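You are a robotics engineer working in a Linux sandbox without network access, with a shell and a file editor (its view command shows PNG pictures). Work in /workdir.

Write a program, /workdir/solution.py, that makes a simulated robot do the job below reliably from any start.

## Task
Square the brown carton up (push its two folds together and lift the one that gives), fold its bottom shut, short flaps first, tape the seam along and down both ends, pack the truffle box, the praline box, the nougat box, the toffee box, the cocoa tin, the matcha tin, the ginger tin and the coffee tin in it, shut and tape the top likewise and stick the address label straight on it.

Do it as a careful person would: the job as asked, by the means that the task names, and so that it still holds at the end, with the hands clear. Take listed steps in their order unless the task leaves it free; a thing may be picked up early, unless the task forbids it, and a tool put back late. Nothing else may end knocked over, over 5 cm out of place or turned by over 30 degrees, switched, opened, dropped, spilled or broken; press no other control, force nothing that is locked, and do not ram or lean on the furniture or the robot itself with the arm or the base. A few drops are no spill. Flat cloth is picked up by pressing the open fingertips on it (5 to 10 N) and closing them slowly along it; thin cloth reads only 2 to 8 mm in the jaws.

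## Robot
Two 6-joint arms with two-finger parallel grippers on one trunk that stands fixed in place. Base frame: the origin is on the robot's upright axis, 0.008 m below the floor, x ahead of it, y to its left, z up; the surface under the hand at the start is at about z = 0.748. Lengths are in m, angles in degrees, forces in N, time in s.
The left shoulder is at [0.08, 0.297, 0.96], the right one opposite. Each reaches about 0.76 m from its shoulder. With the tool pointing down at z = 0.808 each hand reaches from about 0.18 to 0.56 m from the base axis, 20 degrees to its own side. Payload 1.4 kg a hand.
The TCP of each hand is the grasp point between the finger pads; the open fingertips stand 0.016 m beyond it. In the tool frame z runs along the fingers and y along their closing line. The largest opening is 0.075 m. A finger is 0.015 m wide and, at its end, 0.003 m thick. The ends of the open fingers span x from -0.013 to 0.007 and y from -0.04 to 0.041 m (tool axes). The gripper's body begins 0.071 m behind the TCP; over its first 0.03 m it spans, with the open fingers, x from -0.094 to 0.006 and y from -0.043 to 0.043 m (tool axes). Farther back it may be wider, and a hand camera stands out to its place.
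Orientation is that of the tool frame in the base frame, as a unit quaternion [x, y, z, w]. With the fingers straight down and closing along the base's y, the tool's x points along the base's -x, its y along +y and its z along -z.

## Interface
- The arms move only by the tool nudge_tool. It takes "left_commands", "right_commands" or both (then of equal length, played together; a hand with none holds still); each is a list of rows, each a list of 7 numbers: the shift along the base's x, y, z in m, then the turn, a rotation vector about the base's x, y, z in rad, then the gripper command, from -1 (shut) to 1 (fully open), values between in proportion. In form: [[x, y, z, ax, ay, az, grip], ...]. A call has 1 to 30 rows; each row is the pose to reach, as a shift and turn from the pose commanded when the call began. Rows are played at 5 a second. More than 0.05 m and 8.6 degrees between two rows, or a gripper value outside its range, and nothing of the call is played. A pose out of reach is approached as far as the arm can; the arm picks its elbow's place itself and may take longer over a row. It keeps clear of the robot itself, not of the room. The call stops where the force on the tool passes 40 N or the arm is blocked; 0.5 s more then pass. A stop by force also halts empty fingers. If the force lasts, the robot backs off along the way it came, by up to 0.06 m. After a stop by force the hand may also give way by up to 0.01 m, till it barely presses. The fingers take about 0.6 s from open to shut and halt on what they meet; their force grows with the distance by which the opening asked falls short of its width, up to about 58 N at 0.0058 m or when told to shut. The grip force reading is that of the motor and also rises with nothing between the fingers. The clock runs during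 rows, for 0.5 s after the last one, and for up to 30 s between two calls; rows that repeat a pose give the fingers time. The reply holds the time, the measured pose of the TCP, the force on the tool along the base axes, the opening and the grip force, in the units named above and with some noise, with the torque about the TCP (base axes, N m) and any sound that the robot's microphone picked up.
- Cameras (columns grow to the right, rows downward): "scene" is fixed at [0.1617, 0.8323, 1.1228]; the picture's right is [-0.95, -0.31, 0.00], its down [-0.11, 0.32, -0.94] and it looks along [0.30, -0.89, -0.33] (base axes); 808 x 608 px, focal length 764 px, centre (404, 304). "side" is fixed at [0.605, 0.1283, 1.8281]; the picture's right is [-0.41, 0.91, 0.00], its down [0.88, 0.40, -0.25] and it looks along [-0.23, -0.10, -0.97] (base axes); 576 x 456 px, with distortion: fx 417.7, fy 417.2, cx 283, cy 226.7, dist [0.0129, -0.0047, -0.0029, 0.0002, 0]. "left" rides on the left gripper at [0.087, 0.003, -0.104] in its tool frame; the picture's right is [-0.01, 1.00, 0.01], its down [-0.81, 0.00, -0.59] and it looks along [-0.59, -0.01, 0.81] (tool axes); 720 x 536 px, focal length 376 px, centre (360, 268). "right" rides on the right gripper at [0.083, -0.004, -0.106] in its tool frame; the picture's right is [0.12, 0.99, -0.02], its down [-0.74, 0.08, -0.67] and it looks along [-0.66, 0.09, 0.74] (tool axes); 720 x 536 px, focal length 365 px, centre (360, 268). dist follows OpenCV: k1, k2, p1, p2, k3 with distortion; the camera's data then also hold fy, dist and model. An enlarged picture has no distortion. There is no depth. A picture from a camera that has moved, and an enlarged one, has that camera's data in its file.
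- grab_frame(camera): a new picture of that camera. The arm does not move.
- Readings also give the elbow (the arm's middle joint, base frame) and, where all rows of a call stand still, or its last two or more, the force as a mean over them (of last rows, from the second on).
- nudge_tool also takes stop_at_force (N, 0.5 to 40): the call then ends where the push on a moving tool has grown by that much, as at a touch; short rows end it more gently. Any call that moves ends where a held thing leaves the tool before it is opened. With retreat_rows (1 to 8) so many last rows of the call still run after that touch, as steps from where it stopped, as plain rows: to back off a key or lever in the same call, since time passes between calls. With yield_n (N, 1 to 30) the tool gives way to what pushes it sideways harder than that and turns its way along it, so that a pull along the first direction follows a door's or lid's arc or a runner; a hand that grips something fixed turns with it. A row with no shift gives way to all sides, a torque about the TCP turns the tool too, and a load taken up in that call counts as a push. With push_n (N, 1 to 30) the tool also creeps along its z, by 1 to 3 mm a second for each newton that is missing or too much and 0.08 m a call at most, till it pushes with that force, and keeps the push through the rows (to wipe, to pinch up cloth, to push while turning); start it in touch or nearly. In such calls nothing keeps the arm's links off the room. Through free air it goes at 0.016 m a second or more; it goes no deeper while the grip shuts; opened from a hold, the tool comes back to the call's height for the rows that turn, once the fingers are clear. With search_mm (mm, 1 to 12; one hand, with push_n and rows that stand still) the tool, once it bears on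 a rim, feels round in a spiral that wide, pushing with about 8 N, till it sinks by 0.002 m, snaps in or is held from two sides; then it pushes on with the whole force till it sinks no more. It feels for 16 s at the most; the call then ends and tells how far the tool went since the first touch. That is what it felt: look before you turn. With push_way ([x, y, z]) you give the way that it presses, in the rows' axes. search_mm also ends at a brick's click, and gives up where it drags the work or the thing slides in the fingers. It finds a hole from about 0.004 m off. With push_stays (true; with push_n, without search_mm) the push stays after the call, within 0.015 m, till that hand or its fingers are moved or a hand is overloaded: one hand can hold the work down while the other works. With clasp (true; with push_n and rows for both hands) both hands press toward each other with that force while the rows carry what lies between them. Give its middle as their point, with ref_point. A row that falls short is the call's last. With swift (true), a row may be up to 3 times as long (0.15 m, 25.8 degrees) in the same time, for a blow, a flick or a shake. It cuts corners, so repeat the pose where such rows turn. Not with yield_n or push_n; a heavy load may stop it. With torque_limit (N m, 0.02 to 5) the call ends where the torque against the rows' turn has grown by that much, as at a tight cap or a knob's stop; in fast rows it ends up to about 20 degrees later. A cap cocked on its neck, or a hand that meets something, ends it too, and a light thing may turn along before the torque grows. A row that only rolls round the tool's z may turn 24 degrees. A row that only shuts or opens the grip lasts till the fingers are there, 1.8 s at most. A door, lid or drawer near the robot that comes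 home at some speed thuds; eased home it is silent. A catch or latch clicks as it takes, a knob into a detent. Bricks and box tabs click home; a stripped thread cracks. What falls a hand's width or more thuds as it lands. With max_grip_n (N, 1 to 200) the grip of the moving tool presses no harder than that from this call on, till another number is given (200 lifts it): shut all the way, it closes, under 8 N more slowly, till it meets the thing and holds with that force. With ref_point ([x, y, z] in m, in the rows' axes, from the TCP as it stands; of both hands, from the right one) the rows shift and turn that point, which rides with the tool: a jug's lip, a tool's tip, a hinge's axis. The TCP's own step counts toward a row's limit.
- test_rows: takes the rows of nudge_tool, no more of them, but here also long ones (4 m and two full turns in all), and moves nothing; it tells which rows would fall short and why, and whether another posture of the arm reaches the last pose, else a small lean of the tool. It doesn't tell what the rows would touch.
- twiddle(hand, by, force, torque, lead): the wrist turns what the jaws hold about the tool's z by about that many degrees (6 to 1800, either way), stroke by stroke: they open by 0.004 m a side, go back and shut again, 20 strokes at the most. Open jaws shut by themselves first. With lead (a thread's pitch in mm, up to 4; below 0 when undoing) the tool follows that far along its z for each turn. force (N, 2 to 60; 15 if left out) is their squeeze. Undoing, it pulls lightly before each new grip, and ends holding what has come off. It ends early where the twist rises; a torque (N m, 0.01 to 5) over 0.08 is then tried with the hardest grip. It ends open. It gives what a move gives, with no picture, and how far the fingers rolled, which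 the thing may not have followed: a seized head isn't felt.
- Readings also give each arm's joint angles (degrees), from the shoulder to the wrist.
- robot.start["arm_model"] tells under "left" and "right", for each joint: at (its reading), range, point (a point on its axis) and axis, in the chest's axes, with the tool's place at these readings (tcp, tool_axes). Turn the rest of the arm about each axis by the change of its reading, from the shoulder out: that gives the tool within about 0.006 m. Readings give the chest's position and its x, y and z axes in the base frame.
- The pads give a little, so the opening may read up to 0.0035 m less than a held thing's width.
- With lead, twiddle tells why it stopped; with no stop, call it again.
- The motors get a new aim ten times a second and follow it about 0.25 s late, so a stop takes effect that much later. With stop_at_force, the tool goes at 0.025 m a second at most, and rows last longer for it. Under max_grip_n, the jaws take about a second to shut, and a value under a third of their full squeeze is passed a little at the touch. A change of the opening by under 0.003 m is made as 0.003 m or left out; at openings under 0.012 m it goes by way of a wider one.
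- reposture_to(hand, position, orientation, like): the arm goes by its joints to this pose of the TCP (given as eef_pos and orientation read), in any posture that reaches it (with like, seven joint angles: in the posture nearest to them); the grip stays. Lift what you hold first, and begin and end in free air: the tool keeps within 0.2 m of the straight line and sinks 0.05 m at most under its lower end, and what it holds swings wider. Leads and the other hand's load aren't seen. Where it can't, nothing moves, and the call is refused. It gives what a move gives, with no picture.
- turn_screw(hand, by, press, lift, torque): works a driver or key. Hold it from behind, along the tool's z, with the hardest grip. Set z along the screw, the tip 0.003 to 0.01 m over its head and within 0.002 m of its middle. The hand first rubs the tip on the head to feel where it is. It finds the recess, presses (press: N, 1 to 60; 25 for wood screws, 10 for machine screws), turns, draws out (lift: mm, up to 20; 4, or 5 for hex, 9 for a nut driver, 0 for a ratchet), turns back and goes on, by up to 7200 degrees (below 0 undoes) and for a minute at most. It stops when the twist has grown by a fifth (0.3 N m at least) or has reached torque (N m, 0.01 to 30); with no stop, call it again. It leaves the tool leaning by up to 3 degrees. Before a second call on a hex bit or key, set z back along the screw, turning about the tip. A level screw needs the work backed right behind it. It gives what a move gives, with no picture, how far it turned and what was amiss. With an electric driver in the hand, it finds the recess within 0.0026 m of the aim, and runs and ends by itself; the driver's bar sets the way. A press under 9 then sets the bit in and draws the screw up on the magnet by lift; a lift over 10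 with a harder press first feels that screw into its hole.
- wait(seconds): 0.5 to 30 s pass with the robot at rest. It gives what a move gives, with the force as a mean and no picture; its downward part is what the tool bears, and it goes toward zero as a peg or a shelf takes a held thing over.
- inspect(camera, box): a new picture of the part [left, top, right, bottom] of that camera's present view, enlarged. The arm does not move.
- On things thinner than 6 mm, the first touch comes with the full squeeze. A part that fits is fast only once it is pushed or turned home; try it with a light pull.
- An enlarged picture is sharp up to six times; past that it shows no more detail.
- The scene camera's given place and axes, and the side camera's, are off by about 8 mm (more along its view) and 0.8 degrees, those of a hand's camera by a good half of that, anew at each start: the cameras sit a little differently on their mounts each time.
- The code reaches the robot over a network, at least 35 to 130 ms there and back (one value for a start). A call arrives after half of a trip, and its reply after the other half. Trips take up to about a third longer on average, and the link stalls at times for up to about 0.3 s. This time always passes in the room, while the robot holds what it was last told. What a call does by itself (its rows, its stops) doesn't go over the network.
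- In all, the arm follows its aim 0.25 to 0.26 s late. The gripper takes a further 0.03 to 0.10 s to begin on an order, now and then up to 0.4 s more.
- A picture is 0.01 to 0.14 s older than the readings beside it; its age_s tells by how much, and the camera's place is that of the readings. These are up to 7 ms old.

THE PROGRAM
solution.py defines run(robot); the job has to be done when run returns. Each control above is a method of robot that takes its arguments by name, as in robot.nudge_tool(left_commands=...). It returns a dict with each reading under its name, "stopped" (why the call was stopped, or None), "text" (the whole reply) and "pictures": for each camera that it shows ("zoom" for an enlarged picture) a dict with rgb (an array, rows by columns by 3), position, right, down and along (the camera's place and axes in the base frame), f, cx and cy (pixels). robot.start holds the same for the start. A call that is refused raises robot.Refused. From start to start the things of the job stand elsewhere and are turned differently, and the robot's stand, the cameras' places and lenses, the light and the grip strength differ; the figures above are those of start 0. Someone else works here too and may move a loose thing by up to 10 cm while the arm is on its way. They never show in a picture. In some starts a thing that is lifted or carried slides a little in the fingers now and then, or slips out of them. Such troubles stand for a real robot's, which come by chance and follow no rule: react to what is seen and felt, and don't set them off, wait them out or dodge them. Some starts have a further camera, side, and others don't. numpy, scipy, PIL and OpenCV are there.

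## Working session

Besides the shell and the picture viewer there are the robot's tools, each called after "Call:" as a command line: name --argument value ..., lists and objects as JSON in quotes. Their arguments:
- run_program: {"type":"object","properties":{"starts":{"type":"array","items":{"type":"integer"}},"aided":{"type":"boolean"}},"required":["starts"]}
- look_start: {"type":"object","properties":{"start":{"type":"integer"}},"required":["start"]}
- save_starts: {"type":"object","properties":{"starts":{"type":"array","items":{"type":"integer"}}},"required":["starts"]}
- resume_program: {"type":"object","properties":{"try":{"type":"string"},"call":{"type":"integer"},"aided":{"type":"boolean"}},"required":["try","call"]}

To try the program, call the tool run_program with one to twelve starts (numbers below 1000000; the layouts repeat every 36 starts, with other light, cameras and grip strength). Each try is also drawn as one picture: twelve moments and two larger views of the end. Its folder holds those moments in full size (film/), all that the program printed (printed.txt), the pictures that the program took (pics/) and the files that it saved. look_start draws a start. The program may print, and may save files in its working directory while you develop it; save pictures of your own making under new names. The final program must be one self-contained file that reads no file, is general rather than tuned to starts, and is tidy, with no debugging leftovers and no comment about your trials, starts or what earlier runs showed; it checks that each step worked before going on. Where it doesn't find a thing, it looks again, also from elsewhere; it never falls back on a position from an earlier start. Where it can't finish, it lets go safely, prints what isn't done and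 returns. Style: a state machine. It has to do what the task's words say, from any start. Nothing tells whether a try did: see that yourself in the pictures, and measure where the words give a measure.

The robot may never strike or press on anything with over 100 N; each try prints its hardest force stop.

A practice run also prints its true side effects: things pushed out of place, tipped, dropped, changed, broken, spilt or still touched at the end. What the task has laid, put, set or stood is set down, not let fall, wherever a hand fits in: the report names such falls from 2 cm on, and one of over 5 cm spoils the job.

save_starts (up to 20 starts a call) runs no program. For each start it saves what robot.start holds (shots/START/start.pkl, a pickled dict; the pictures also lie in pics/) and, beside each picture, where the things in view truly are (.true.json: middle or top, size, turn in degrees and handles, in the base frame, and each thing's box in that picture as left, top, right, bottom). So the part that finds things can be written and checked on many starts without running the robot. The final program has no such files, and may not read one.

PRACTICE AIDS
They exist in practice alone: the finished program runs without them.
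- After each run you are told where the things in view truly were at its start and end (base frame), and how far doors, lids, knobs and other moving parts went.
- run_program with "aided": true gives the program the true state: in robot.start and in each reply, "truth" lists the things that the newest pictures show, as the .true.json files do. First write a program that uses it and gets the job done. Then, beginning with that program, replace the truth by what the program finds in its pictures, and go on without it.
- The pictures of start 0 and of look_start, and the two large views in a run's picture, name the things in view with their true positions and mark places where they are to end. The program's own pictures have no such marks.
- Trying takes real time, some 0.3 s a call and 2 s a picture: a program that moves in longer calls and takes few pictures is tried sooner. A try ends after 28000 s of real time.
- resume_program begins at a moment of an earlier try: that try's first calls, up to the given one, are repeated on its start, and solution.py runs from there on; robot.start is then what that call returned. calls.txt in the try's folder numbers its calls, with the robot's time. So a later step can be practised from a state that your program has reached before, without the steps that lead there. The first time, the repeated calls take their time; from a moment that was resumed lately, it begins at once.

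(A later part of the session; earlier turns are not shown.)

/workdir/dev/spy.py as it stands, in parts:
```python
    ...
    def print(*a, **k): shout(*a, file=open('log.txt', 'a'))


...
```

```bash
cd /workdir; cat src/8_moving.py; cat dev/ed.py dev/dry.py dev/dr.sh dev/lg.sh dev/tr.sh q
```

```text
# ---------------------------------------------------------------- moving things about

def gap_to(points, radii, blocks):
    return min((block.distance(points) - radii).min() for block in blocks)


def zone_of(*parts, wider=0.):
    """Balls (x, y, z, radius) for the room that cartons and steps take."""
    return np.vstack([np.column_stack([part.swept[0][0], part.swept[1] - .02]) if isinstance(part, Step)
                      else np.pad(part.points(), ((0, 0), (0, 1)), constant_values=.008 + wider) for part in parts])


def between(a, b, share, lift=0.):
    """The carton part of the way from one rest to another, with its lowest edge so high over the table."""
    yaw, roll = a.pose.yaw + wrap(b.pose.yaw - a.pose.yaw) * share, 90 * (a.lying + (int(b.lying) - a.lying) * share)
    carton = a.changed(tip_at(a.middle + (b.middle - a.middle) * share, rot(Z, yaw) @ rot(X, roll), vec(0, 0, -WALL / 2)))
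    return a.changed(carton.pose + Z * (a.foot[2] + lift - carton.foot[2]))


class Mover(Cell):
    """Takes, carries and puts down the goods, the gun and the carton."""

    def __init__(self, robot):
        super().__init__(robot)
        self.gun_home, self.gun_turned, self.places, self.reserved = None, False, [], NOWHERE

    def grid(self, xs, ys, step=.02):
        points = np.array([(x, y, self.table.z) for x in np.arange(*xs, step) for y in np.arange(*ys, step)])
        return points[self.table.inside(points) > 0]

    def surroundings(self):
        """What the carton and the hands have to keep clear of; the goods can be put aside."""
        return self.fixed() + (self.gun.blocks() if self.gun_turned and not self.right.held else [])

    def room_for(self, carton):
        points = carton.points()
        return min((self.table.inside(points).min() + .035) / .04, gap_to(points, 0, self.surroundings()[1:] + ROBOT) / .025, 1)

    def in_the_way(self, zone):
        return [thing for thing in self.loose() if gap_to(zone[:, :3], zone[:, 3], thing.blocks()) < .008]

    def by_distance(self, things):
        return sorted(things, key=lambda thing: norm(thing.pose.p - self.left.chain.base))

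    def make_room(self, zone):
        """Put aside whatever stands in a zone. Tells whether there was any."""
        things = self.in_the_way(zone)
        for thing in self.by_distance(things):
            if thing is self.gun:
                self.turn_gun(zone)
            else:
                self.shift_good(thing, zone)
        return bool(things)

    def grasp(self, thing, step, opening, force):
        arm = step.arm
        self.approach(step, opening=opening)
        slip = self.confirm(thing, arm)
        above, there = (aim.within(slip) for aim in step.aims)
        self.go({arm: [above, there]}, speed=.07, hold=1)
        self.settle(arm, tolerance=.002, tries=3)
        check(norm(arm.lag()) < .007, f'the hand does not get down to the {thing.name}')
        self.jaws(arm, 0, hold=5, max_grip_n=force)
        check(thing.WIDTHS[0] < arm.width < thing.WIDTHS[1], f'the {thing.name} is not in the jaws')
        arm.held, arm.grip = thing, thing.pose.inv() @ there.pose

    def lift(self, arm):
        self.back_off({arm: Z * .04 - arm.aim.pose.R[:, 2] * .015}, .06)
        check(arm.width > arm.held.WIDTHS[0], f'the {arm.held.name} slipped from the jaws')

    def lower(self, step):
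        """Bring what a hand holds down along a step, until it rests."""
        arm = step.arm
        self.go({arm: [*step.aims[1:-1], step.aims[-1] + Z * .007]}, speed=.08, hold=1)
        if arm.lag()[2] < -.011:
            self.go({arm: step.aims[-2::-1]})
            raise Trouble(f'something lies where the {arm.held.name} is to go')
        self.settle(arm, tries=2)
        self.go({arm: step.aims[-1].exerting(-Z * (arm.held.WEIGHT + .8))}, speed=.03, hold=1)

    def release(self, arm, opening):
        thing, pose = arm.held, arm.pose @ arm.grip.inv()
        thing.pose, arm.held = flat((*pose.p[:2], self.table.z), pose.yaw), None
        self.go({arm: arm.aim.exerting(opening=opening)}, hold=3)

    def put_down(self, step, opening):
        self.approach(step)
        self.lower(step)
        self.release(step.arm, opening)
        self.back_off({step.arm: Z * .07})

    # the goods

    def picking(self, good, tilt, short=0., askew=False, least=0.):
        return picking_plan(isinstance(good, Box), tilt, short, askew).best(self.left, good.pose, self.blocks(good), None, least)

    def take_good(self, good, step):
        askew = isinstance(good, Box) and abs(wrap(bearing(step.aims[1].pose.R[:, 1]) - good.pose.yaw, 90)) > 5
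        self.grasp(good, step, Arm.FULL if askew else .064, 10)

    def shift_good(self, good, zone=NOWHERE):
        """Put a good where it is handy and out of the way. One that the hand barely reaches is first drawn nearer."""
        grips = [(1 - tilt / 100 - short * 15, (tilt, short)) for tilt in (0, 15, 30, 40, 48, 53, 57, 59) for short in (0, .007, .013)]
        grip, arm = pick_best(grips, lambda grip, least: self.picking(good, *grip, True, least).merit), self.left
        check(grip, f'the hand cannot get at the {good.name}')
        self.take_good(good, self.picking(good, *grip, True))
        if grip[0] > 50 or grip[1] > .01:
            self.go({arm: arm.aim + unit((arm.chain.base - good.pose.p) * (1, 1, 0)) * .06}, speed=.04, hold=1)
            self.release(arm, Arm.FULL)
            self.back_off({arm: Z * .05})
        else:
            self.lift(arm)
            self.set_good_aside(zone)

    def set_good_aside(self, zone=NOWHERE):
        arm, blocks, spots = self.left, self.blocks(), self.grid((.2, .66), (-.1, .75), .015)
        far = np.linalg.norm((spots - arm.chain.base)[:, :2], axis=1)
        free = np.min([block.distance(spots + Z * .02) for block in blocks[1:] + ROBOT], 0)
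        worth = np.min([(free - .036) / .03, (self.table.inside(spots) - .035) / .02, (self.clearance(zone)(spots) - .044) / .02], 0)
        worth = np.clip(worth, 0, 1) * (1 - (np.abs(far - .35) / .14) ** 2) * np.clip((self.clearance(self.reserved)(spots) - .03) / .025, .4, 1)
        plan = Plan([(0, [Aim(flat((0, 0, z), yaw) @ arm.grip) for z in (.05, 0)]) for yaw in range(0, 360, 15)], .064)
        spot = pick_best(zip(worth, spots), lambda spot, least: plan.best(arm, Pose(spot), blocks, None, least).merit)
        check(spot is not None, f'there is no room to put the {arm.held.name} aside')
        self.put_down(plan.best(arm, Pose(spot), blocks), min(arm.width + .018, Arm.FULL))

    def clearance(self, zone):
        """A function that tells how far points on the table are from the low part of a zone."""
        free, origin = np.ones(CELLS.shape[:2], np.uint8), CELLS[0, 0, :2]
        for x, y, _, radius in (zone[zone[:, 2] - zone[:, 3] < self.table.z + .08] - (*origin, 0, 0)) / CELL:
            cv2.circle(free, (round(y), round(x)), round(radius), 0, -1)
        far = cv2.distanceTransform(free, cv2.DIST_L2, 5) * CELL
        return lambda points: far[tuple(np.moveaxis(np.clip((points[..., :2] - origin) / CELL + .5, 0, vec(*far.shape) - 1).astype(int), -1, 0))]

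    # the tape gun

    def gun_step(self, pose, reverse, cartons=()):
        return gun_plan(reverse).best(self.right, pose, self.blocks(self.gun) + [block for carton in cartons for block in carton.blocks()])

    def take_gun(self, reverse):
        step = self.gun_step(self.gun.pose, reverse)
        check(step.merit > 0, 'the hand cannot get at the tape gun')
        self.grasp(self.gun, step, .045, 200)
        self.gun_home = self.gun_home or self.gun.pose
        self.lift(self.right)

    def nudge_gun(self):
        """Push the gun ahead until the hand has room at its handle."""
        arm, gun = self.right, self.gun
        far = next((far for far in (.02, .03, .04, .05, .06, .08) if self.gun_step(gun.pose @ Pose(X * (far - .008)), False).merit > .3), None)
        step = nudging_plan(far).best(arm, gun.pose, self.blocks(gun)) if far else Step()
        check(step.merit > 0, 'the hand cannot get at the tape gun')
        self.approach(step, opening=0)
        slip = self.confirm(gun, arm)
        self.gun_home = self.gun_home or gun.pose
        _, behind, ahead = (aim.within(slip) for aim in step.aims)
        self.go({arm: [behind, ahead.exerting(gun.pose.R[:, 0] * 2)]}, speed=.04, hold=1)
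        self.settle(arm, tolerance=.004, tries=1)
        gun.pose = gun.pose @ Pose(X * far)
        self.back_off({arm: Z * .06 - gun.pose.R[:, 0] * .02})
        if not gun.refine([self.look(arm)], gun.pose):
            self.search(gun, arm, gun.pose.p)

    def gun_spot(self, zone, grips):
        """A free place for the gun in which the hand reaches it with these grips."""
        blocks, gun, choices = self.blocks(self.gun)[1:] + ROBOT, self.gun, []
        handles, needed, wanted = self.grid((.16, .6), (-.8, .1), .015), self.clearance(zone), self.clearance(self.reserved)
        for yaw in range(-180, 180, 8):
            R = rot(Z, yaw)
            places = handles - R @ vec(-.03, 0, 0)
            reach = np.min([self.right.chain.solve_all(places + R @ grip.p + Z * z, np.tile(R @ grip.R, (len(places), 1, 1)))[1]
                            for grip in map(gun_grip, grips) for z in (0, .06)], 0)
            places, reach = places[reach > 4], reach[reach > 4]
            centres = places[:, None] + gun.BALLS[:, :3] @ R.T
            free = np.min([(block.distance(centres) - gun.BALLS[:, 3]).min(1) for block in blocks], 0)
            worth = np.min([np.minimum(reach / 16, 1), (free - .004) / .02, (self.table.inside(centres[:, :15]).min(1) - .01) / .03,
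                            ((needed(centres) - gun.BALLS[:, 3]).min(1) - .012) / .025], 0)
            worth *= np.clip((wanted(centres) - gun.BALLS[:, 3]).min(1) / .025, .3, 1)
            worth *= 1 - np.linalg.norm(places - gun.pose.p, axis=1) * .4 - (places[:, 1] + .8) * .4
            choices += [(w, Pose(place, R)) for w, place in zip(worth, places) if w > 0]
        return pick_best(choices, lambda pose, _: min(self.gun_step(pose, reverse, self.places).merit for reverse in grips))

    def turn_gun(self, zone=NOWHERE):
        """Lay the gun where it can be taken either way round, or at least out of the way."""
        turned = self.gun_spot(zone, (False, True))
        spot = turned or self.gun_spot(zone, (False,))
        check(spot, 'there is no room to lay the tape gun')
        if self.gun_step(self.gun.pose, False).merit < .1:
            self.nudge_gun()
        self.take_gun(False)
        self.lay_gun(spot)
        self.gun_turned = bool(turned)

    def home_for_gun(self, carton):
        """The gun's own place, or one close by that the hand has more room at, and its merit with the carton here."""
        blocks, column = self.fixed() + carton.blocks(), [Block(flat(carton.foot, carton.pose.yaw), (LONG / 2, SHORT / 2, 1))]

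        def merit(pose, least=0.):
            balls = self.gun.balls(pose)
            room = min(gap_to(balls[:, :3], balls[:, 3], column) / .04, gap_to(balls[:, :3], balls[:, 3], blocks[1:]) / .01)
            return min(room, gun_plan(False).best(self.right, pose, blocks, None, least).merit) if room > least else 0

        pose = pick_best([(1 - norm((x, y)) * 20 - abs(turn) / 50, self.gun_home @ flat((x, y, 0), turn)) for x, y, turn in product(
            (-.01, 0, .01, .02, .03), (-.01, 0, .01), (-16, -8, 0, 8, 16))], merit, .6)
        return pose, merit(pose) if pose else 0

    def lay_gun(self, pose):
        arm = self.right
        self.put_down(Step(1, arm, [Aim(pose @ arm.grip + Z * z) for z in (.045, 0)], arm.hand()), .045)

    # the carton

    def carrying(self, carton, goal, least=0.):
        """The best pinch of a flap by which the carton gets to a goal, and the carton on that way."""
        leads = (20, 20, 20, 20, 16, 10, 0) if carton.lying else (0,) * 5
        shares = np.linspace(0, 1, len(leads))
        stages = [between(carton, goal, share, .008 * carton.lying * (0 < share < 1)) for share in shares]
        blocks, frames = self.surroundings(), [stage.pose for stage in stages[:1] + stages]
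        room = min(min(gap_to(stage.points(), 0, blocks[1:] + ROBOT) for stage in stages[1:]) / .015, 1)
        if room <= least:
            return Step(), stages
        step = finest(pinch_plan(side, round(carton.corner), leads).best(arm, frames, blocks, None, least)
                      for arm in self.arms for side in (('back',) if carton.lying else SIDES + ENDS * carton.closed)
                      if abs(carton.folds[side]) < 25)
        step.merit = min(step.merit, room)
        return step, stages

    def goal_toward(self, carton, target):
        """Where to stand the carton next: at the target if one carry gets it there, else as near as can be."""
        choices = [(1 - abs(wrap(yaw - carton.pose.yaw)) / 900, (target.foot, yaw)) for yaw in (target.pose.yaw, target.pose.yaw + 180)]
        choices += [(.45 - norm(foot - target.foot) - abs(wrap(yaw - target.pose.yaw, 180)) / 500, (foot, yaw))
                    for foot in self.grid((.28, .58), (-.2, .2), .04) for yaw in carton.pose.yaw + np.arange(-60, 61, 20)]

        def merit(choice, least):
            goal = carton.placed(*choice)
            room = self.room_for(goal)
            return room if room <= least else min(room, self.carrying(carton, goal, least)[0].merit)

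        choice = pick_best(choices, merit, .7)
        return choice and carton.placed(*choice)

    def fit_for_standing(self, carton, target, least=0.):
        """How well a lying carton can be stood up, at best right at the target."""
        goals = ((1, target.foot, target.pose.yaw), (.7, carton.foot + carton.pose.R[:, 2] * .03, carton.pose.yaw))
        return max(worth * self.carrying(carton, carton.placed(foot, yaw), least)[0].merit for worth, foot, yaw in goals)

    def sliding(self, start, goal, least=0.):
        frames = [flat(carton.foot, carton.pose.yaw) for carton in (between(start, goal, share) for share in (0, 0, 0, 0, .25, .5, .75, 1))]
        blocks = self.table.blocks(.011) + self.surroundings()[1:]
        shape = round(start.corner), start.lying, start.closed, *(round(fold / 45) * 45 for fold in start.folds.values())
        return [sliding_plan(arm.side, *shape).best(arm, frames, blocks, None, least) for arm in self.arms]

    def sliding_goal(self, start, fitness):
        """The nearest place that is fit, to which both hands can slide the carton."""
        def merit(choice, least):
            goal = start.placed(*choice, start.lying)
            value = self.room_for(goal)
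            if value > least:
                value = min(value, fitness(goal, least))
            return min(value, *(step.merit * 1.5 for step in self.sliding(start, goal, least / 1.5))) if value > least else value

        choice = pick_best([(1 - norm(foot - start.foot) * 2 - abs(turn) / 150, (foot, start.pose.yaw + turn))
                            for foot in self.grid((.34, .56), (-.16, .2), .03) for turn in (-30, -15, 0, 15)], merit, .6)
        check(choice, 'there is no room to slide the carton to')
        return start.placed(*choice, start.lying)

    def next_rest(self, carton, target):
        """Where the carton goes next on its way to a target, and the steps and stages of that move."""
        if carton.lying and self.fit_for_standing(carton, target) < .4:
            goal = self.sliding_goal(carton, lambda goal, least: self.fit_for_standing(goal, target, least))
            return goal, self.sliding(carton, goal), [between(carton, goal, share) for share in (.3, .6, 1)]
        goal = self.goal_toward(carton, target)
        check(goal, 'the hands cannot carry the carton from where it is')
        step, stages = self.carrying(carton, goal)
        return goal, [step], stages[1:]

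    def slide(self, goal):
        """Take the carton between both hands and slide it over the table."""
        steps = self.sliding(self.carton, goal)
        check(min(step.merit for step in steps) > 0, 'the hands cannot slide the carton')
        self.make_room(zone_of(*steps, goal, between(self.carton, goal, .5)))
        self.approach(*steps, opening=0)
        self.confirm_carton()
        self.carton, self.likely = goal, [self.carton]
        self.go({step.arm: step.aims[1:4] for step in steps}, speed=.04, hold=1)
        self.go({step.arm: step.aims[4:] for step in steps}, speed=.05, spin=15, hold=1)
        self.back_off({arm: -goal.pose.R[:, 0] * arm.side * .025 + Z * .01 for arm in self.arms})

    def pinch(self, *steps):
        self.approach(*steps, opening=.045)
        self.confirm_carton()
        self.go({step.arm: step.aims[1] for step in steps}, speed=.06, hold=1)
        self.settle(*(step.arm for step in steps), tolerance=.003)
        for step in steps:
            self.jaws(step.arm, 0, hold=4, max_grip_n=200)
            check(step.arm.width < .008, 'the flap is not in the jaws')

    def unpinch(self, *arms):
        self.go({arm: arm.aim.exerting(opening=.035) for arm in arms}, hold=3)
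        self.back_off({arm: Z * .03 - arm.aim.pose.R[:, 2] * .03 for arm in arms}, .06)

    def carry_toward(self, target):
        """Take the carton by a flap and stand it at the target, or else bring it nearer to that."""
        goal, steps, stages = self.next_rest(self.carton, target)
        if goal.lying:
            return self.slide(goal)
        step, = steps
        self.make_room(zone_of(step, *stages))
        self.pinch(step)
        self.carton, self.likely = goal.facing(target.pose.yaw), [self.carton]
        stopped = self.go({step.arm: step.aims[2:]}, speed=.07, spin=20, hold=2)
        self.settle(step.arm, tolerance=.004, tries=1)
        self.unpinch(step.arm)
        check(not stopped, f'the carton was not carried all the way: {stopped}')
"""ed(file, old, new): exact single replacement in src."""
import glob
def ed(part, old, new):
    f,=glob.glob('/workdir/src/%s_*.py'%part) if not str(part).endswith('.py') else ['/workdir/dev/'+part]
    s=open(f).read(); assert s.count(old)==1,(f,s.count(old),old[:70]); open(f,'w').write(s.replace(old,new))
def put(part, name, new):
    """Replace the whole def/class called name (Class.method allowed as just method if unique)."""
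    import ast
    f,=glob.glob('/workdir/src/%s_*.py'%part) if not str(part).endswith('.py') else ['/workdir/dev/'+part]
    s=open(f).read(); tree=ast.parse(s); scope=tree
    if '.' in name:
        c,name=name.split('.'); scope,=[n for n in tree.body if getattr(n,'name',0)==c]
    cands=[n for top in scope.body for n in [top]+(top.body if isinstance(top,ast.ClassDef) else []) if getattr(n,'name',0)==name]
    assert len(cands)==1,(name,len(cands)); n=cands[0]; L=s.split('\n'); a=min([n.lineno]+[d.lineno for d in n.decorator_list])-1
    new=new.strip('\n'); L[a:n.end_lineno+(0 if new else 1+(n.col_offset==0))]=new.split('\n') if new else []
    open(f,'w').write('\n'.join(L))
"""Dry run: ideal robot, beliefs are true."""
from u import *
import u, traceback
class Fake:
    class Refused(Exception): pass
    def __init__(s,n):
        s.start=dict(start_of(n)); s.t=0
        s.P={h:Pose(s.start[h+'_eef_pos'],Rotation.from_quat(s.start[h+'_orientation']).as_matrix()) for h in ('left','right')}; s.w={h:.075 for h in s.P}
    def nudge_tool(s,**k):
        r=dict(stopped=None,text='')
        for h in s.P:
            if h+'_commands' in k:
                c=k[h+'_commands'][-1]; n=len(k[h+'_commands'])
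                s.P[h]=Pose(s.P[h].p+c[:3],expm(c[3:6])@s.P[h].R); s.w[h]=(c[6]+1)/2*.075
            r.update({h+'_eef_pos':s.P[h].p,h+'_orientation':Rotation.from_matrix(s.P[h].R).as_quat(),h+'_ft_force':np.zeros(3),h+'_gripper_width':max(s.w[h],s.job.want.get(h,0)),h+'_gripper_force':0})
        s.t+=n*.2+.7
        return r
STIFFNESS[:]=1e6
Label.refine=lambda s,v,g: setattr(s,"pose",g) or True
class Dry(Job):
    def __init__(s,n,lay):
        s.want={}; f=Fake(n); f.job=s; super().__init__(f); s.lay=lay; s.out=[]
    def calibrate(s):
        L=s.lay; s.table=Table.__new__(Table); s.table.pose=flat(*L['table']); s.table.z=L['carton'][2]
        s.carton=Carton(corner=2).placed(L['carton'][:3],L['carton'][3],True)
    def find(s,t,views): t.pose=flat((*s.lay[t.name.replace('tape ','').replace('label ','')][0][:2],s.table.z),s.lay[t.name.replace('tape ','').replace('label ','')][1]); return True
    def look(s,arm=None): s.robot.t+=2
    def fit_carton(s,views,guess): return (.9 if guess is s.carton else .5),guess
    def confirm(s,t,arm):
        if t is not s.feeder and s.state!='return_gun' or t is s.gun and norm(t.pose.p-s.gun_home.p)>.01: s.want[arm.name]=.046 if isinstance(t,Good) else .02
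        return Pose()
    def nudge_gun(s):
        s.gun.refine=lambda *a: True; s.out.append('N'); super().nudge_gun(); s.want.clear()
    def release(s,arm,o): s.want.pop(arm.name,0); super().release(arm,o)
    def approach(s,*steps,**k):
        s.low=min([s.low]+[st.merit for st in steps]); super().approach(*steps,**k)
    def shift_good(s,g,*a): s.out.append('g'); super().shift_good(g,*a)
    def turn_gun(s,*a): super().turn_gun(*a); s.out.append('GUN%d(%.2f,%.2f,%.0f)'%(s.gun_turned,*s.gun.pose.p[:2],s.gun.pose.yaw))
    def slide(s,g): super().slide(g); s.out.append('S(%.2f,%.2f,%.0f)'%(*g.foot[:2],g.pose.yaw))
    def carry_toward(s,t): super().carry_toward(t); s.out.append('C(%.2f,%.2f,%.0f)'%(*s.carton.pose.p[:2],s.carton.pose.yaw))
def dry(n,lay,tb=False):
    j=Dry(n%100,lay); t0=time.time(); last=None
    try:
        while j.state:
            if j.state!=last: j.low=1; t1=time.time(); last=j.state; k=0
            j.state=getattr(j,j.state)(); k+=1
            check(k<25,'loop')
            if j.state!=last: j.out.append('%s:%.1f'%(last,j.low)+('/%.0fs'%(time.time()-t1) if time.time()-t1>3 else ''))
        r='ok'
    except Trouble as e:
        r='FAIL %s: %s @%s'%(j.state,e,[f.name for f in traceback.extract_tb(e.__traceback__)][2:-1])
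    print(n,r,'cpu %.0f sim %.0f'%(time.time()-t0,j.robot.t),' '.join(j.out),flush=True)
    return j
LAY=pickle.load(open('/workdir/dev/layouts.pkl','rb'))
if __name__=='__main__':
    for n in map(int,sys.argv[1:]) if sys.argv[1:] else LAY: dry(n,LAY[n])
#!/bin/bash
cd /workdir/dev; a=(); b=(); i=0; for n in ${@:-1 2 4 7 9 10 11 13 14 15 16 17}; do if ((i++%2)); then a+=($n); else b+=($n); fi; done
: > /tmp/d1.txt; ([ ${#a[@]} -gt 0 ] && timeout 550 python3 dry.py ${a[@]} > /tmp/d1.txt 2>&1 &  timeout 550 python3 dry.py ${b[@]} > /tmp/d2.txt 2>&1; wait); cat /tmp/d1.txt /tmp/d2.txt | sed -E 's/ [a-z_]*:(1.0|0.[6-9])(\/[0-9]s)?//g; s/0\././g' | cut -c1-420
#!/bin/sh
# lg.sh run [starts]: anomalies in the logs
r=$1; shift
for d in $(if [ $# -gt 0 ]; then for s in $@; do echo /workdir/runs/${r}_start$s; done; else ls -d /workdir/runs/${r}_start*; fi); do echo "--- ${d##*/}"; python3 - $d/log.txt <<'PY'
import sys,re
L=open(sys.argv[1]).read().split('\n')
for i,l in enumerate(L):
    if not l or l.startswith(('=','gauge','  places','Not done')) or re.search(r"None \[('heard: (snap|rip)',? ?)+\]",l): continue
    if 'crease' in l and 'held thing left' in l: continue
    m=re.search(r' off \((-?\d+),(-?\d+)\) (-?\d+)',l)
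    if m and max(abs(int(k)) for k in m.groups())<8: continue
    m=re.search(r'see (\S+) \((-?\d+),(-?\d+),\d+\) y(-?\d+) .. c(\d+).*T\((-?\d+),(-?\d+),\d+\) y(-?\d+) t-?\d+ c(\d+)',l)
    if m:
        s,x,y,a,c,X,Y,A,C=map(float,m.groups())
        if max(abs(x-X),abs(y-Y))<7 and abs(a-A)<3 and abs(c-C)<5: continue
    n='' if l[0]==' ' else next((re.search(r'#\d+',k).group()+' ' for k in L[i:] if k.startswith('=')),'')
    print(n+l.strip().replace('; the commanded pose is now the measured one','')[:170])
PY
done
#!/bin/sh
# tr.sh run from to   (repeats of the carton's truth and of the caller are left out)
awk -v a=$2 -v b=$3 '{n=substr($1,2)+0} n>=a && n<=b' /workdir/runs/$1/trace.txt | python3 -c "
import sys,re
last=who=None
for l in sys.stdin:
    head,_,rest=l.rstrip().partition(' | '); t,_,x=rest.partition(' !! '); n,_,w,h=head.split(' ',3)
    h=re.sub(r'-0([,)])',r'0\1',h).replace('(',' ').replace(')','')
    print(n,'' if w==who else w.split('.')[-1],h,'' if t==last else '|'+t,re.sub(r'[\[\]\x27]|heard: |,? ?stops so far: .','',x)[:40]); last,who=t,w
"cat: q: No such file or directory
```

```bash
cd /workdir; cat dev/q; cat dev/u.py; cat dev/t8.py; ls runs | tail -12; nproc
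```

```text
#!/bin/bash
cd /workdir/dev; python3 -
import os; os.environ['OPENBLAS_NUM_THREADS']='1'
import glob, pickle, time, json, sys
from PIL import Image
for f in sorted(glob.glob('/workdir/src/[0-9]*.py')): exec(compile(open(f).read(), f, 'exec'))
np.set_printoptions(precision=3, suppress=True, linewidth=170)
SURVEYED=[1,2,4,7,9,10,11,13,14,15,16,17]
def start_of(n): return pickle.load(open(f'/workdir/shots/{n}/start.pkl','rb'))
def arms_of(n):
    s=start_of(n); return [Arm(h,s['arm_model'][h],s) for h in ('left','right')]
def survey_views(n, arms, names=None, run='059'):
    d=f'/workdir/runs/{run}_start{n}/'; out=[]
    for c in pickle.load(open(d+'log.pkl','rb')):
        if c['cam']=='side' or not c['name'] or (names and c['name'] not in names): continue
        for a,r in zip(arms,c['arms']): a.read_pose,a.read_q,a.width=Pose(r['p'],r['R']),r['q'],r['w']
        v=View(dict(c,rgb=np.array(Image.open(d+c['name']+'.png').convert('RGB'))),arms,{a.name:a for a in arms}.get(c['cam'])); v.name=c['name']; out.append(v)
    return out
def truth_of(n): return pickle.load(open(f'/workdir/runs/059_start{n}/truth.pkl','rb'))
def grid(ims, cols, path='/tmp/g.png'):
    h=max(i.shape[0] for i in ims); w=max(i.shape[1] for i in ims)
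    ims=[np.pad(i,((0,h-i.shape[0]),(0,w-i.shape[1]),(0,0))) for i in ims]; ims+=[ims[0]*0]*(-len(ims)%cols)
    cv2.imwrite(path,np.vstack([np.hstack(ims[i:i+cols]) for i in range(0,len(ims),cols)]))
def drawn(found, w=400, crop=False):
    m,off,pl=found; v=m.view; im=v.rgb[:,:,::-1]; o=np.zeros(2)
    if crop:
        c=(m.pixels.max(0)+m.pixels.min(0))/2; r=max((m.pixels.max(0)-m.pixels.min(0))*(.5,.67))+15; o=c-(r,r*.75)
        im=cv2.getRectSubPix(np.ascontiguousarray(im),(int(2*r),int(1.5*r)),tuple(map(float,c))); o=c-(np.array(im.shape[1::-1])-1)/2
    s=w/im.shape[1]; im=cv2.resize(im,None,fx=s,fy=s,interpolation=cv2.INTER_AREA if s<1 else cv2.INTER_CUBIC)
    for p,f,t in zip((m.pixels-o+.5)*s-.5,off,pl):
        cv2.circle(im,tuple(np.round(p*8).astype(int).tolist()),9,(0,255,0) if t>.4 and abs(f)<1.5 else (0,0,255) if t>.4 else (255,0,0),-1,cv2.LINE_AA,3)
    cv2.putText(im,getattr(v,'name',''),(3,14),0,.5,(0,255,255),1); return im
def show(fits, cols=3, w=500, crop=False):
    grid([drawn(f,w,crop) for fit in (fits if isinstance(fits,list) else [fits]) for f in fit.found],cols)
def calibrated(n):
    x=pickle.load(open('/workdir/dev/cal.pkl','rb'))[n]; arms=arms_of(n)
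    arms[0].calibrate(x[4:19]); arms[1].calibrate(x[19:34]); V=survey_views(n,arms)
    for v in V:
        if not v.arm: v.pose=v.given@twist(x[34:])
    T=truth_of(n); t=T['brown carton']; G=flat(x[:3],x[3])@flat(vec(*t['centre'])-Z*BOARD/2,t['yaw']).inv()
    return arms,V,x,{k:flat(G@t['centre'],t['yaw']) for k,t in T.items() if 'yaw' in t and 'centre' in t}
exec(compile(open('/workdir/dev/spy.py').read(),'/workdir/dev/spy.py','exec'))
def state(run,n=None):
    d='/workdir/runs/%s_start%s/'%tuple(run.split('_')); n=n or int(open(d+'index.txt').read().split('\n')[-2].split()[0]); return load(d+'s%d.pkl'%n)
def view(run,name):
    d,T=load('/workdir/runs/%s_start%s/v/%s.pkl'%(*run.split('_'),name)); v=View.__new__(View); v.__dict__.update(d); v.rgb=cv2.imdecode(d['rgb'],1); v.truth=T; return v
def why(arm,pose,blocks,opening=.045,hand=None):
    q,m=arm.solve(pose); S=Space(arm.chain,hand_balls(opening) if hand is None else hand,blocks); c,r=arm.chain.balls(q,S.hand); r=r+S.slack
    g=sorted(((b.distance(c[0,3:])-r[3:]).min(),i,int((b.distance(c[0,3:])-r[3:]).argmin())+3-len(arm.chain.link)) for i,b in enumerate(S.blocks))[:2]
    return 'm%.0f q%s '%(m,np.degrees(q).round().astype(int))+' '.join('gap%.0f blk%s ball%d'%(a*1e3,mm(S.blocks[i].pose.p),k) for a,i,k in g)
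def unfolded(v,c,px=2000):
    """picture of left wall, top and right wall laid flat"""
    s,y=np.meshgrid(np.arange(-.225,.225,1/px),np.arange(.085,-.085,-1/px)); h=LONG/2+BOARD
    P=c.pose@np.column_stack([np.clip(s,-h,h).ravel(),y.ravel(),(BOARD-np.maximum(np.abs(s)-h,0)).ravel()])
    uv=v.project(P)[0] if isinstance(v.project(P),tuple) else v.project(P)
    im=cv2.remap(v.rgb[:,:,::-1],uv[:,:2].reshape(*s.shape,2).astype(np.float32),None,cv2.INTER_LINEAR)
    for k in (-h-.05,-h,h,h+.05): cv2.line(im,(int((k+.225)*px),0),(int((k+.225)*px),25),(255,255,0),1); cv2.line(im,(int((k+.225)*px),im.shape[0]),(int((k+.225)*px),im.shape[0]-25),(255,255,0),1)
    return im
def truths(run):
    f=open('/workdir/runs/%s_start%s/truths.pkl'%tuple(run.split('_')),'rb'); out={}
    while True:
        try: n,t,a=pickle.load(f); out[n]=(t,a)
        except EOFError: return out
def inside(run, calls, n0=None):
    job=state(run,n0); T=truths(run); last={}
    for n in calls:
        if n not in T: continue
        t,a=T[n]; job.truth=t; m,yaw,*_=job.true_carton(); C=flat((*m[:2],job.table.z),yaw).inv()
        p=C@job.left.chain.pose(a[0][0]); s='%d tip%s z%s'%(n,mm(p@TIP),np.round(p.R[:2,2]*57).astype(int))
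        for g in job.goods:
            k=t.get(g.name); q=C@(job.G@vec(*k['centre']))
            if abs(q[0])<.12 and abs(q[1])<.09:
                d=' %s%s y%.0f t%.0f'%(g.name[:4],mm(q),wrap(k.get('yaw',0)-yaw,90),k.get('tilt',0))
                if d!=last.get(g.name): s+=d; last[g.name]=d
        print(s)
def labels(run, a, b):
    job=state(run); T=truths(run); last=None
    for n in range(a,b):
        if n not in T: continue
        job.truth=t=T[n][0]; m,yaw,*_=job.true_carton(); k=t['address label']
        s='%s y%.0f t%.0f z%s'%(mm(flat((*m[:2],job.table.z),yaw).inv()@(job.G@vec(*k['centre']))),wrap(k['yaw']+90-yaw,180),k['tilt'],mm(vec(*k['foot_top_z'])+job.G.p[2]-job.table.z))
        if s!=last: print(n,s); last=s
def stows(run):
    import re
    job=state(run); T=truths(run); L=open('/workdir/runs/%s_start%s/trace.txt'%tuple(run.split('_'))).read().split('\n')
    N=[(int(l.split()[0][1:]),l.split()[2]) for l in L if l]
    def at(n):
        job.truth=T[n][0]; m,yaw,*_=job.true_carton(); return flat((*m[:2],job.table.z),yaw)
    for i,(n,w) in enumerate(N):
        if w=='stow.lower' and not N[i-1][1].endswith(('lower','lower.settle')):
            e=next((k for k,v in N[i:] if v.endswith(('release','recover'))),n); a=N[i-1][0]; C0,C1=at(a),at(e)
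            tip=lambda k,C: C.inv()@job.left.chain.pose(T[k][1][0][0])
            p=tip(e,C1)
            print(n,'top',mm((tip(a,C0)@TIP)[:2]),'down',mm(tip(n,C0)@TIP),'end',mm(p@TIP),'z',np.round(p.R[:2,2]*57).astype(int),'cam%+d'%np.sign(p.R[0,0]),'pushed',mm((C0.inv()@C1.p)[:2]),'%.0f'%(C1.yaw-C0.yaw),'age',a-min(T[a][0][k]['n'] for k in ('brown carton','brown carton back wall')))
def fits_of(run):
    class U(pickle.Unpickler):
        def persistent_load(s,k): return globals()[k]
    f=open('/workdir/runs/%s_start%s/fits.pkl'%tuple(run.split('_')),'rb'); out=[]
    while True:
        try: out.append(U(f).load())
        except EOFError: return out
def cfit(views,guess,z):
    def carton(x): return guess.changed(None, x[4], **dict(zip(guess.folds, x[5:]))).placed(x[:3], x[3], guess.lying)
    fit = Fit(lambda x: carton(x).solids(), [*guess.middle[:2], z, guess.pose.yaw, guess.corner, *guess.folds.values()],[.02, .02, .002, 8, .01 if guess.closed else 12, 6, 6, 6, 6], views, (36, 24, 16, 10, 6, 4, 3))
    return fit
def jumps(run):
    job=state(run); T=truths(run); last={}
    W={int(l.split()[0][1:]):l.split()[2] for l in open('/workdir/runs/%s_start%s/trace.txt'%tuple(run.split('_')))}
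    for n in sorted(T):
        t,a=T[n]
        for k,v in t.items():
            if not k.endswith(('box','tin','gun','label')) or v['n']!=n: continue
            c=job.G@vec(*v['centre']); H=[arm.chain.pose(x[0]) for arm,x in zip(job.arms,a)]; i=int(norm(H[1].p-c)<norm(H[0].p-c)); d=norm(H[i].p-c)
            up=v['foot_top_z'][0]+job.G.p[2]-job.table.z>.02; rel=H[i].inv()@c
            if k in last:
                n0,c0,d0,up0,rel0=last[k]
                if not up and not up0 and norm(c-c0)>.012: print(run,n0,n,W.get(n),k,'moved',mm(c-c0),'hand at %.0f->%.0f'%(d0*1e3,d*1e3))
                if up and up0 and max(d,d0)<(.09 if 'gun' in k else .025) and norm(rel-rel0)>.005 and 'label' not in k: print(run,n0,n,W.get(n),k,'slid',mm(rel-rel0))
            last[k]=(n,c,d,up,rel)
from u import *
def lying(x, y, z, yaw, corner):
    R = np.column_stack([heading(yaw), Z, np.cross(heading(yaw), Z)])
    return Carton(Pose(vec(x, y, z + BOARD) + R @ (heading(corner) * SHORT / 2 + Z * WALL / 2), R), WALL, corner)
cal={}
for n in SURVEYED:
    t0=time.time(); arms=arms_of(n); V=survey_views(n,arms); T=truth_of(n); t=T['brown carton']; t1=time.time()
    first=[v for v in V if v.name=='scene' or int(v.name.lstrip('leftrigh'))<6]
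    m=votes(first,BROWN,.75); sheet=oblong(-.195,.195,-.13,.13)
    p,yaw,sc=seek([(m,filled(sheet*.95),1),(m,border(sheet*1.12),-.5)],range(-135,-44,3))
    p=p-heading(yaw)*.08; g=np.r_[p[:2],.74,yaw,np.zeros(36)]; tr=np.r_[t['centre'][:2],t['centre'][2]-BOARD/2,t['yaw']]; t2=time.time()
    def cams(x): return [v.arm.camera(v.read_q,v.mount,x[4:19] if v.arm is arms[0] else x[19:34]) if v.arm else v.given@twist(x[34:]) for v in V]
    one=np.r_[np.radians([1,.7,.7,2,2,3]),[.007]*3,[.004]*3,[.007]*3]
    f=Fit(lambda x:lying(*x[:4],2).solids(),g,np.r_[.03,.03,.015,5,one,one,.006,.006,.012,[.012]*3],V,(45,30,18,10,6,4,3),16,cams)
    print(n,len(V),'t %.1f %.1f %.1f'%(t1-t0,t2-t1,time.time()-t2),'seek %.2f'%sc,(g[:4]-tr)[[0,1,3]],'share %.2f'%f.share,'err',f.x[:4]-tr,'mount',np.round(f.x[13:16]*1e3),np.round(f.x[28:31]*1e3),'+-',np.round(f.error[13:16]*1e3,1))
    cal[n]=f.x
pickle.dump(cal,open('cal.pkl','wb'))
069_start1
070_start1
071_start1
072_start1
073_start0
073_start10
073_start15
073_start2
073_start4
073_start7
074_start0
075_start0
2
```

```bash
cd /workdir; grep -n "^=" runs/073_start0/log.txt | cut -d: -f2 | awk '{printf "%s %s %s; ", $2,$5,$6}'; echo; grep -n "press_roller\|float_roller\|cut_tape" runs/073_start0/trace.txt | head -1 | cut -c1-20
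```

```text
survey #44 50s; prepare #65 104s; square #89 142s; square #111 184s; square #115 186s; stand #129 209s; stand #180 299s; stand #195 328s; stand #214 358s; stand #214 358s; fold #234 391s; fold #248 414s; fold #270 443s; fold #284 463s; fold #299 484s; fold #320 510s; fold #341 542s; fold #354 564s; fold #354 564s; tape #402 653s; lay_gun_down #410 673s; gather #426 697s; gather #426 697s; turn_over #439 725s; turn_over #453 755s; turn_over #458 763s; set_up #472 788s; set_up #472 788s; pack #496 835s; pack #519 878s; pack #544 925s; pack #569 970s; pack #593 1010s; pack #611 1041s; pack #629 1072s; pack #649 1106s; pack #669 1144s; pack #673 1148s; stand #689 1170s; stand #689 1170s; fold #710 1202s; fold #723 1221s; fold #747 1253s; fold #762 1274s; fold #777 1296s; fold #797 1321s; fold #809 1342s; fold #829 1372s; fold #843 1398s; fold #843 1398s; tape #897 1494s; lay_gun_down #907 1519s; label #955 1626s; return_gun #969 1649s; return_gun #969 1649s; clear_hands #970 1653s; 
230:#367 594s roll_t
```

```bash
cd /workdir; dev/tr.sh 073_start0 355 402 | cut -c1-170; echo; dev/tr.sh 073_start0 497 519 | cut -c1-140
```

```text
#355 travel r 299,-461,72 e 2,0,2 F 0,-2,-1 w45 |T(428,-131,131) y-46 t90 c88 f88/89/46/36 
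#356 settle r 295,-462,70 e -2,-1,0 F -1,-1,2 w45  
#358 grasp r 293,-464,10 e -2,-1,0 F 1,-1,0 w45  
#359 jaws r 292,-463,9 e -3,0,-2 F 0,0,1 w22  
#360 back_off r 288,-464,61 e -3,2,-3 F -1,2,-4 w22  
#362 travel r 599,-282,305 e -2,-2,2 F -2,1,-5 w22  
#363  l 381,-80,263 e 1,0,-1 F -1,2,-1 w75  
#366 roll_tape l 379,-69,182 e 5,5,-2 F 1,0,14 w49 |T(426,-132,131) y-45 t90 c88 f88/90/90/88 
#367 float_roller r 524,-230,122 e 0,-2,0 F 2,-1,-4 w22 l 379,-69,182 e 5,5,-2 F 1,0,14 w49  
#368 press_roller r 515,-222,123 e -5,3,0 F 5,-5,-4 w22 l 379,-70,182 e 5,4,-1 F -2,4,15 w49  
#369  r 514,-222,132 e -6,3,-6 F 3,-4,-6 w22 l 379,-70,182 e 5,4,-1 F -2,4,14 w49  
#370  r 514,-221,154 e -5,4,-1 F 3,-3,-6 w22 l 379,-70,182 e 5,4,-1 F -2,3,14 w49   rip
#371  r 516,-221,176 e -4,4,4 F 6,-4,-4 w22 l 379,-70,182 e 5,4,-1 F -2,4,14 w50   rip
#372 float_roller r 505,-206,200 e 3,0,0 F 3,-1,-1 w22 l 378,-69,182 e 4,4,-2 F 0,2,14 w50 |T(426,-132,131) y-45 t90 c88 f88/90/90/89 
#373  r 501,-205,201 e -1,1,1 F 2,-1,-2 w22  
#374 press_roller r 502,-207,195 e 0,-1,-1 F 2,0,3 w22 l 378,-70,182 e 4,4,-2 F -1,2,13 w50 |T(426,-132,131) y-45 t90 c88 f88/90/90/90  rip
#375  r 478,-179,195 e 6,-4,-1 F 3,-1,2 w22 l 378,-70,182 e 4,4,-2 F 0,0,12 w50 |T(426,-133,131) y-45 t90 c88 f88/90/90/90  rip
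#376 back_off l 378,-73,211 e 4,1,-2 F -2,3,-2 w50  
#377 travel l 453,-63,200 e -1,1,-3 F -1,0,-1 w0  
#378 settle l 454,-65,204 e 1,-1,1 F -2,1,-1 w0  
#379 dab l 445,-58,178 e 0,3,-5 F 0,0,18 w0  
#380 press_roller r 429,-133,195 e 0,-1,0 F 1,1,3 w22 l 445,-58,178 e 0,3,-5 F 0,0,17 w0   rip
#381  r 393,-97,195 e -2,-2,-1 F 0,0,1 w22 l 445,-58,178 e 0,3,-5 F 1,0,18 w0   rip, rip
#382  r 369,-77,194 e -5,-3,-1 F 0,0,2 w22 l 445,-58,178 e 0,3,-5 F 0,-1,17 w0   rip
#383  r 357,-61,193 e -3,-2,-2 F 1,0,2 w22 l 445,-58,178 e 0,3,-5 F 0,0,18 w0   rip
#384 float_roller r 336,-33,191 e 0,1,-1 F 1,-1,-5 w22 l 445,-58,178 e 0,3,-5 F 0,0,19 w0  
#385  r 335,-31,172 e -1,3,1 F 0,0,-2 w22 l 445,-58,178 e 0,3,-5 F 0,0,18 w0  
#386  r 335,-35,168 e -1,-1,-2 F 0,1,-4 w22  
#387 press_roller r 338,-41,170 e -1,-3,0 F -5,6,-4 w22 l 444,-57,178 e -1,4,-6 F 2,-2,18 w0   rip
#388  r 339,-39,157 e 0,-1,3 F -4,4,-2 w22 l 444,-57,178 e -1,4,-6 F 0,-2,18 w0   rip
#389  r 340,-38,139 e 1,0,1 F -4,5,-2 w22 l 444,-57,178 e -1,4,-6 F 1,-1,17 w0   rip
#390  r 341,-38,124 e 1,0,2 F -5,4,-4 w22 l 444,-57,178 e -1,4,-6 F 2,-1,17 w0  
#391  r 339,-38,109 e 0,-1,1 F -4,4,-2 w22 l 444,-57,178 e -1,4,-6 F 1,-1,18 w0  
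#392 press_roller r 342,-36,106 e 3,1,-2 F -2,5,-3 w22 l 444,-57,178 e -1,4,-6 F 1,-2,18 w0  
#393  r 345,-36,118 e 6,2,9 F -6,6,-3 w22 l 445,-58,178 e 0,3,-6 F 2,-2,17 w0   snap
#394 float_roller r 317,-17,100 e -2,-1,-9 F 1,-1,-5 w22 l 445,-59,179 e 0,2,-5 F 0,0,18 w0  
#395  r 318,-18,106 e 0,-2,-3 F 0,-1,-5 w22  
#396  r 319,-17,109 e 0,-1,1 F -1,-1,-4 w22  
#397 back_off l 448,-62,210 e 3,-2,-4 F -3,1,-1 w0  
#398 travel l 252,493,233 e 6,-1,-4 F 1,1,0 w0  
#399 back_off r 318,-16,188 e -1,0,0 F 1,1,-5 w22  
#400 travel l 420,39,229 e 2,3,-1 F 5,-1,2 w75  

#497 travel l 325,380,72 e 2,-1,-2 F 2,1,1 w64 |T(398,21,52) y-130 t90 c88 f1/1/1/-3 
#498 settle l 323,382,73 e 0,0,0 F 2,0,0 w64  
#500 grasp l 330,384,21 e 2,2,3 F 0,0,0 w64  
#501 settle l 328,381,17 e 0,0,-1 F 0,0,0 w64  
#502 jaws l 326,381,16 e -1,0,-2 F 0,0,0 w45  
#503 back_off l 322,380,67 e -3,-1,-6 F -1,0,-1 w45  
#504 travel l 412,49,223 e 2,2,-1 F 3,-2,0 w45  
#505 settle l 410,47,223 e 1,0,-1 F 0,-1,0 w45  
#509 lower l 398,56,38 e 0,-4,2 F 1,-2,0 w45 |T(398,21,52) y-130 t90 c88 f1/1/0/-3 
#510 settle l 397,59,34 e -1,-1,-2 F -1,0,0 w45 |T(397,22,52) y-130 t90 c88 f1/1/0/-3 
#511 lower l 396,60,26 e -2,0,-2 F -1,0,2 w45  
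#512 release l 396,60,26 e -1,1,-3 F -1,1,0 w57 |T(392,27,52) y-129 t90 c88 f1/1/0/-3 
#513 stow l 395,62,46 e -3,3,-8 F -2,1,-1 w57 |T(391,27,52) y-129 t90 c88 f1/1/0/-3 
#514  l 423,41,52 e -1,4,-2 F -3,3,0 w0 |T(391,28,52) y-129 t90 c88 f1/1/0/-3 
#515 settle l 424,36,53 e 0,-1,-2 F 0,-1,0 w0  
#516 stow l 413,44,30 e 0,-3,-3 F 2,-1,0 w0  
#517 settle l 412,46,32 e -1,-1,-1 F 3,-3,0 w0  
#518 stow l 412,46,34 e -1,0,0 F 0,0,0 w51 |T(393,26,52) y-129 t90 c88 f1/1/0/-3 
#519  l 409,52,220 e -1,3,-4 F -1,1,0 w51  
```

```bash
cd /workdir; for s in 0 2 4 7 10 15; do echo "-- $s"; grep "roll_tape\|cut_tape" runs/073_start$s/trace.txt | python3 -c "
import sys,re
o=''
for l in sys.stdin:
    w=l.split()[2].split('.')[-1]
    c={'press_roller':'p','float_roller':'f'}.get(w)
    if not c: continue
    if 'cut_tape' in l: c=c.upper()
    o+=c+'r'*l.count('rip')+'S'*l.count('snap')+' '
    if c=='F' : o+='\n'
print(o)"; done
```

```text
-- 0
f p p pr pr f f pr pr pr prr pr pr f f f pr pr pr p p P PS F 
F 
F 
f pr prS pr pr f f f pr pr prr prr pr pr f f f f f pr pr pr prS pr P P PS F 
F 

-- 2
f p p pr pr f f pr pr pr prr pr p f f f f f pr pr pr p p P P PS F 
F 
F 

-- 4

-- 7
f p pr pr pr f pr pr prr pr pr pr f f f f pr pr pr p p P PS F 
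F 
F 

-- 10
f p 
-- 15
f p p pr pr f f f f f pr pr prr prr pr pr f f f f pr pr pr p p P P PS F 
F 
F 
F 
F 
```

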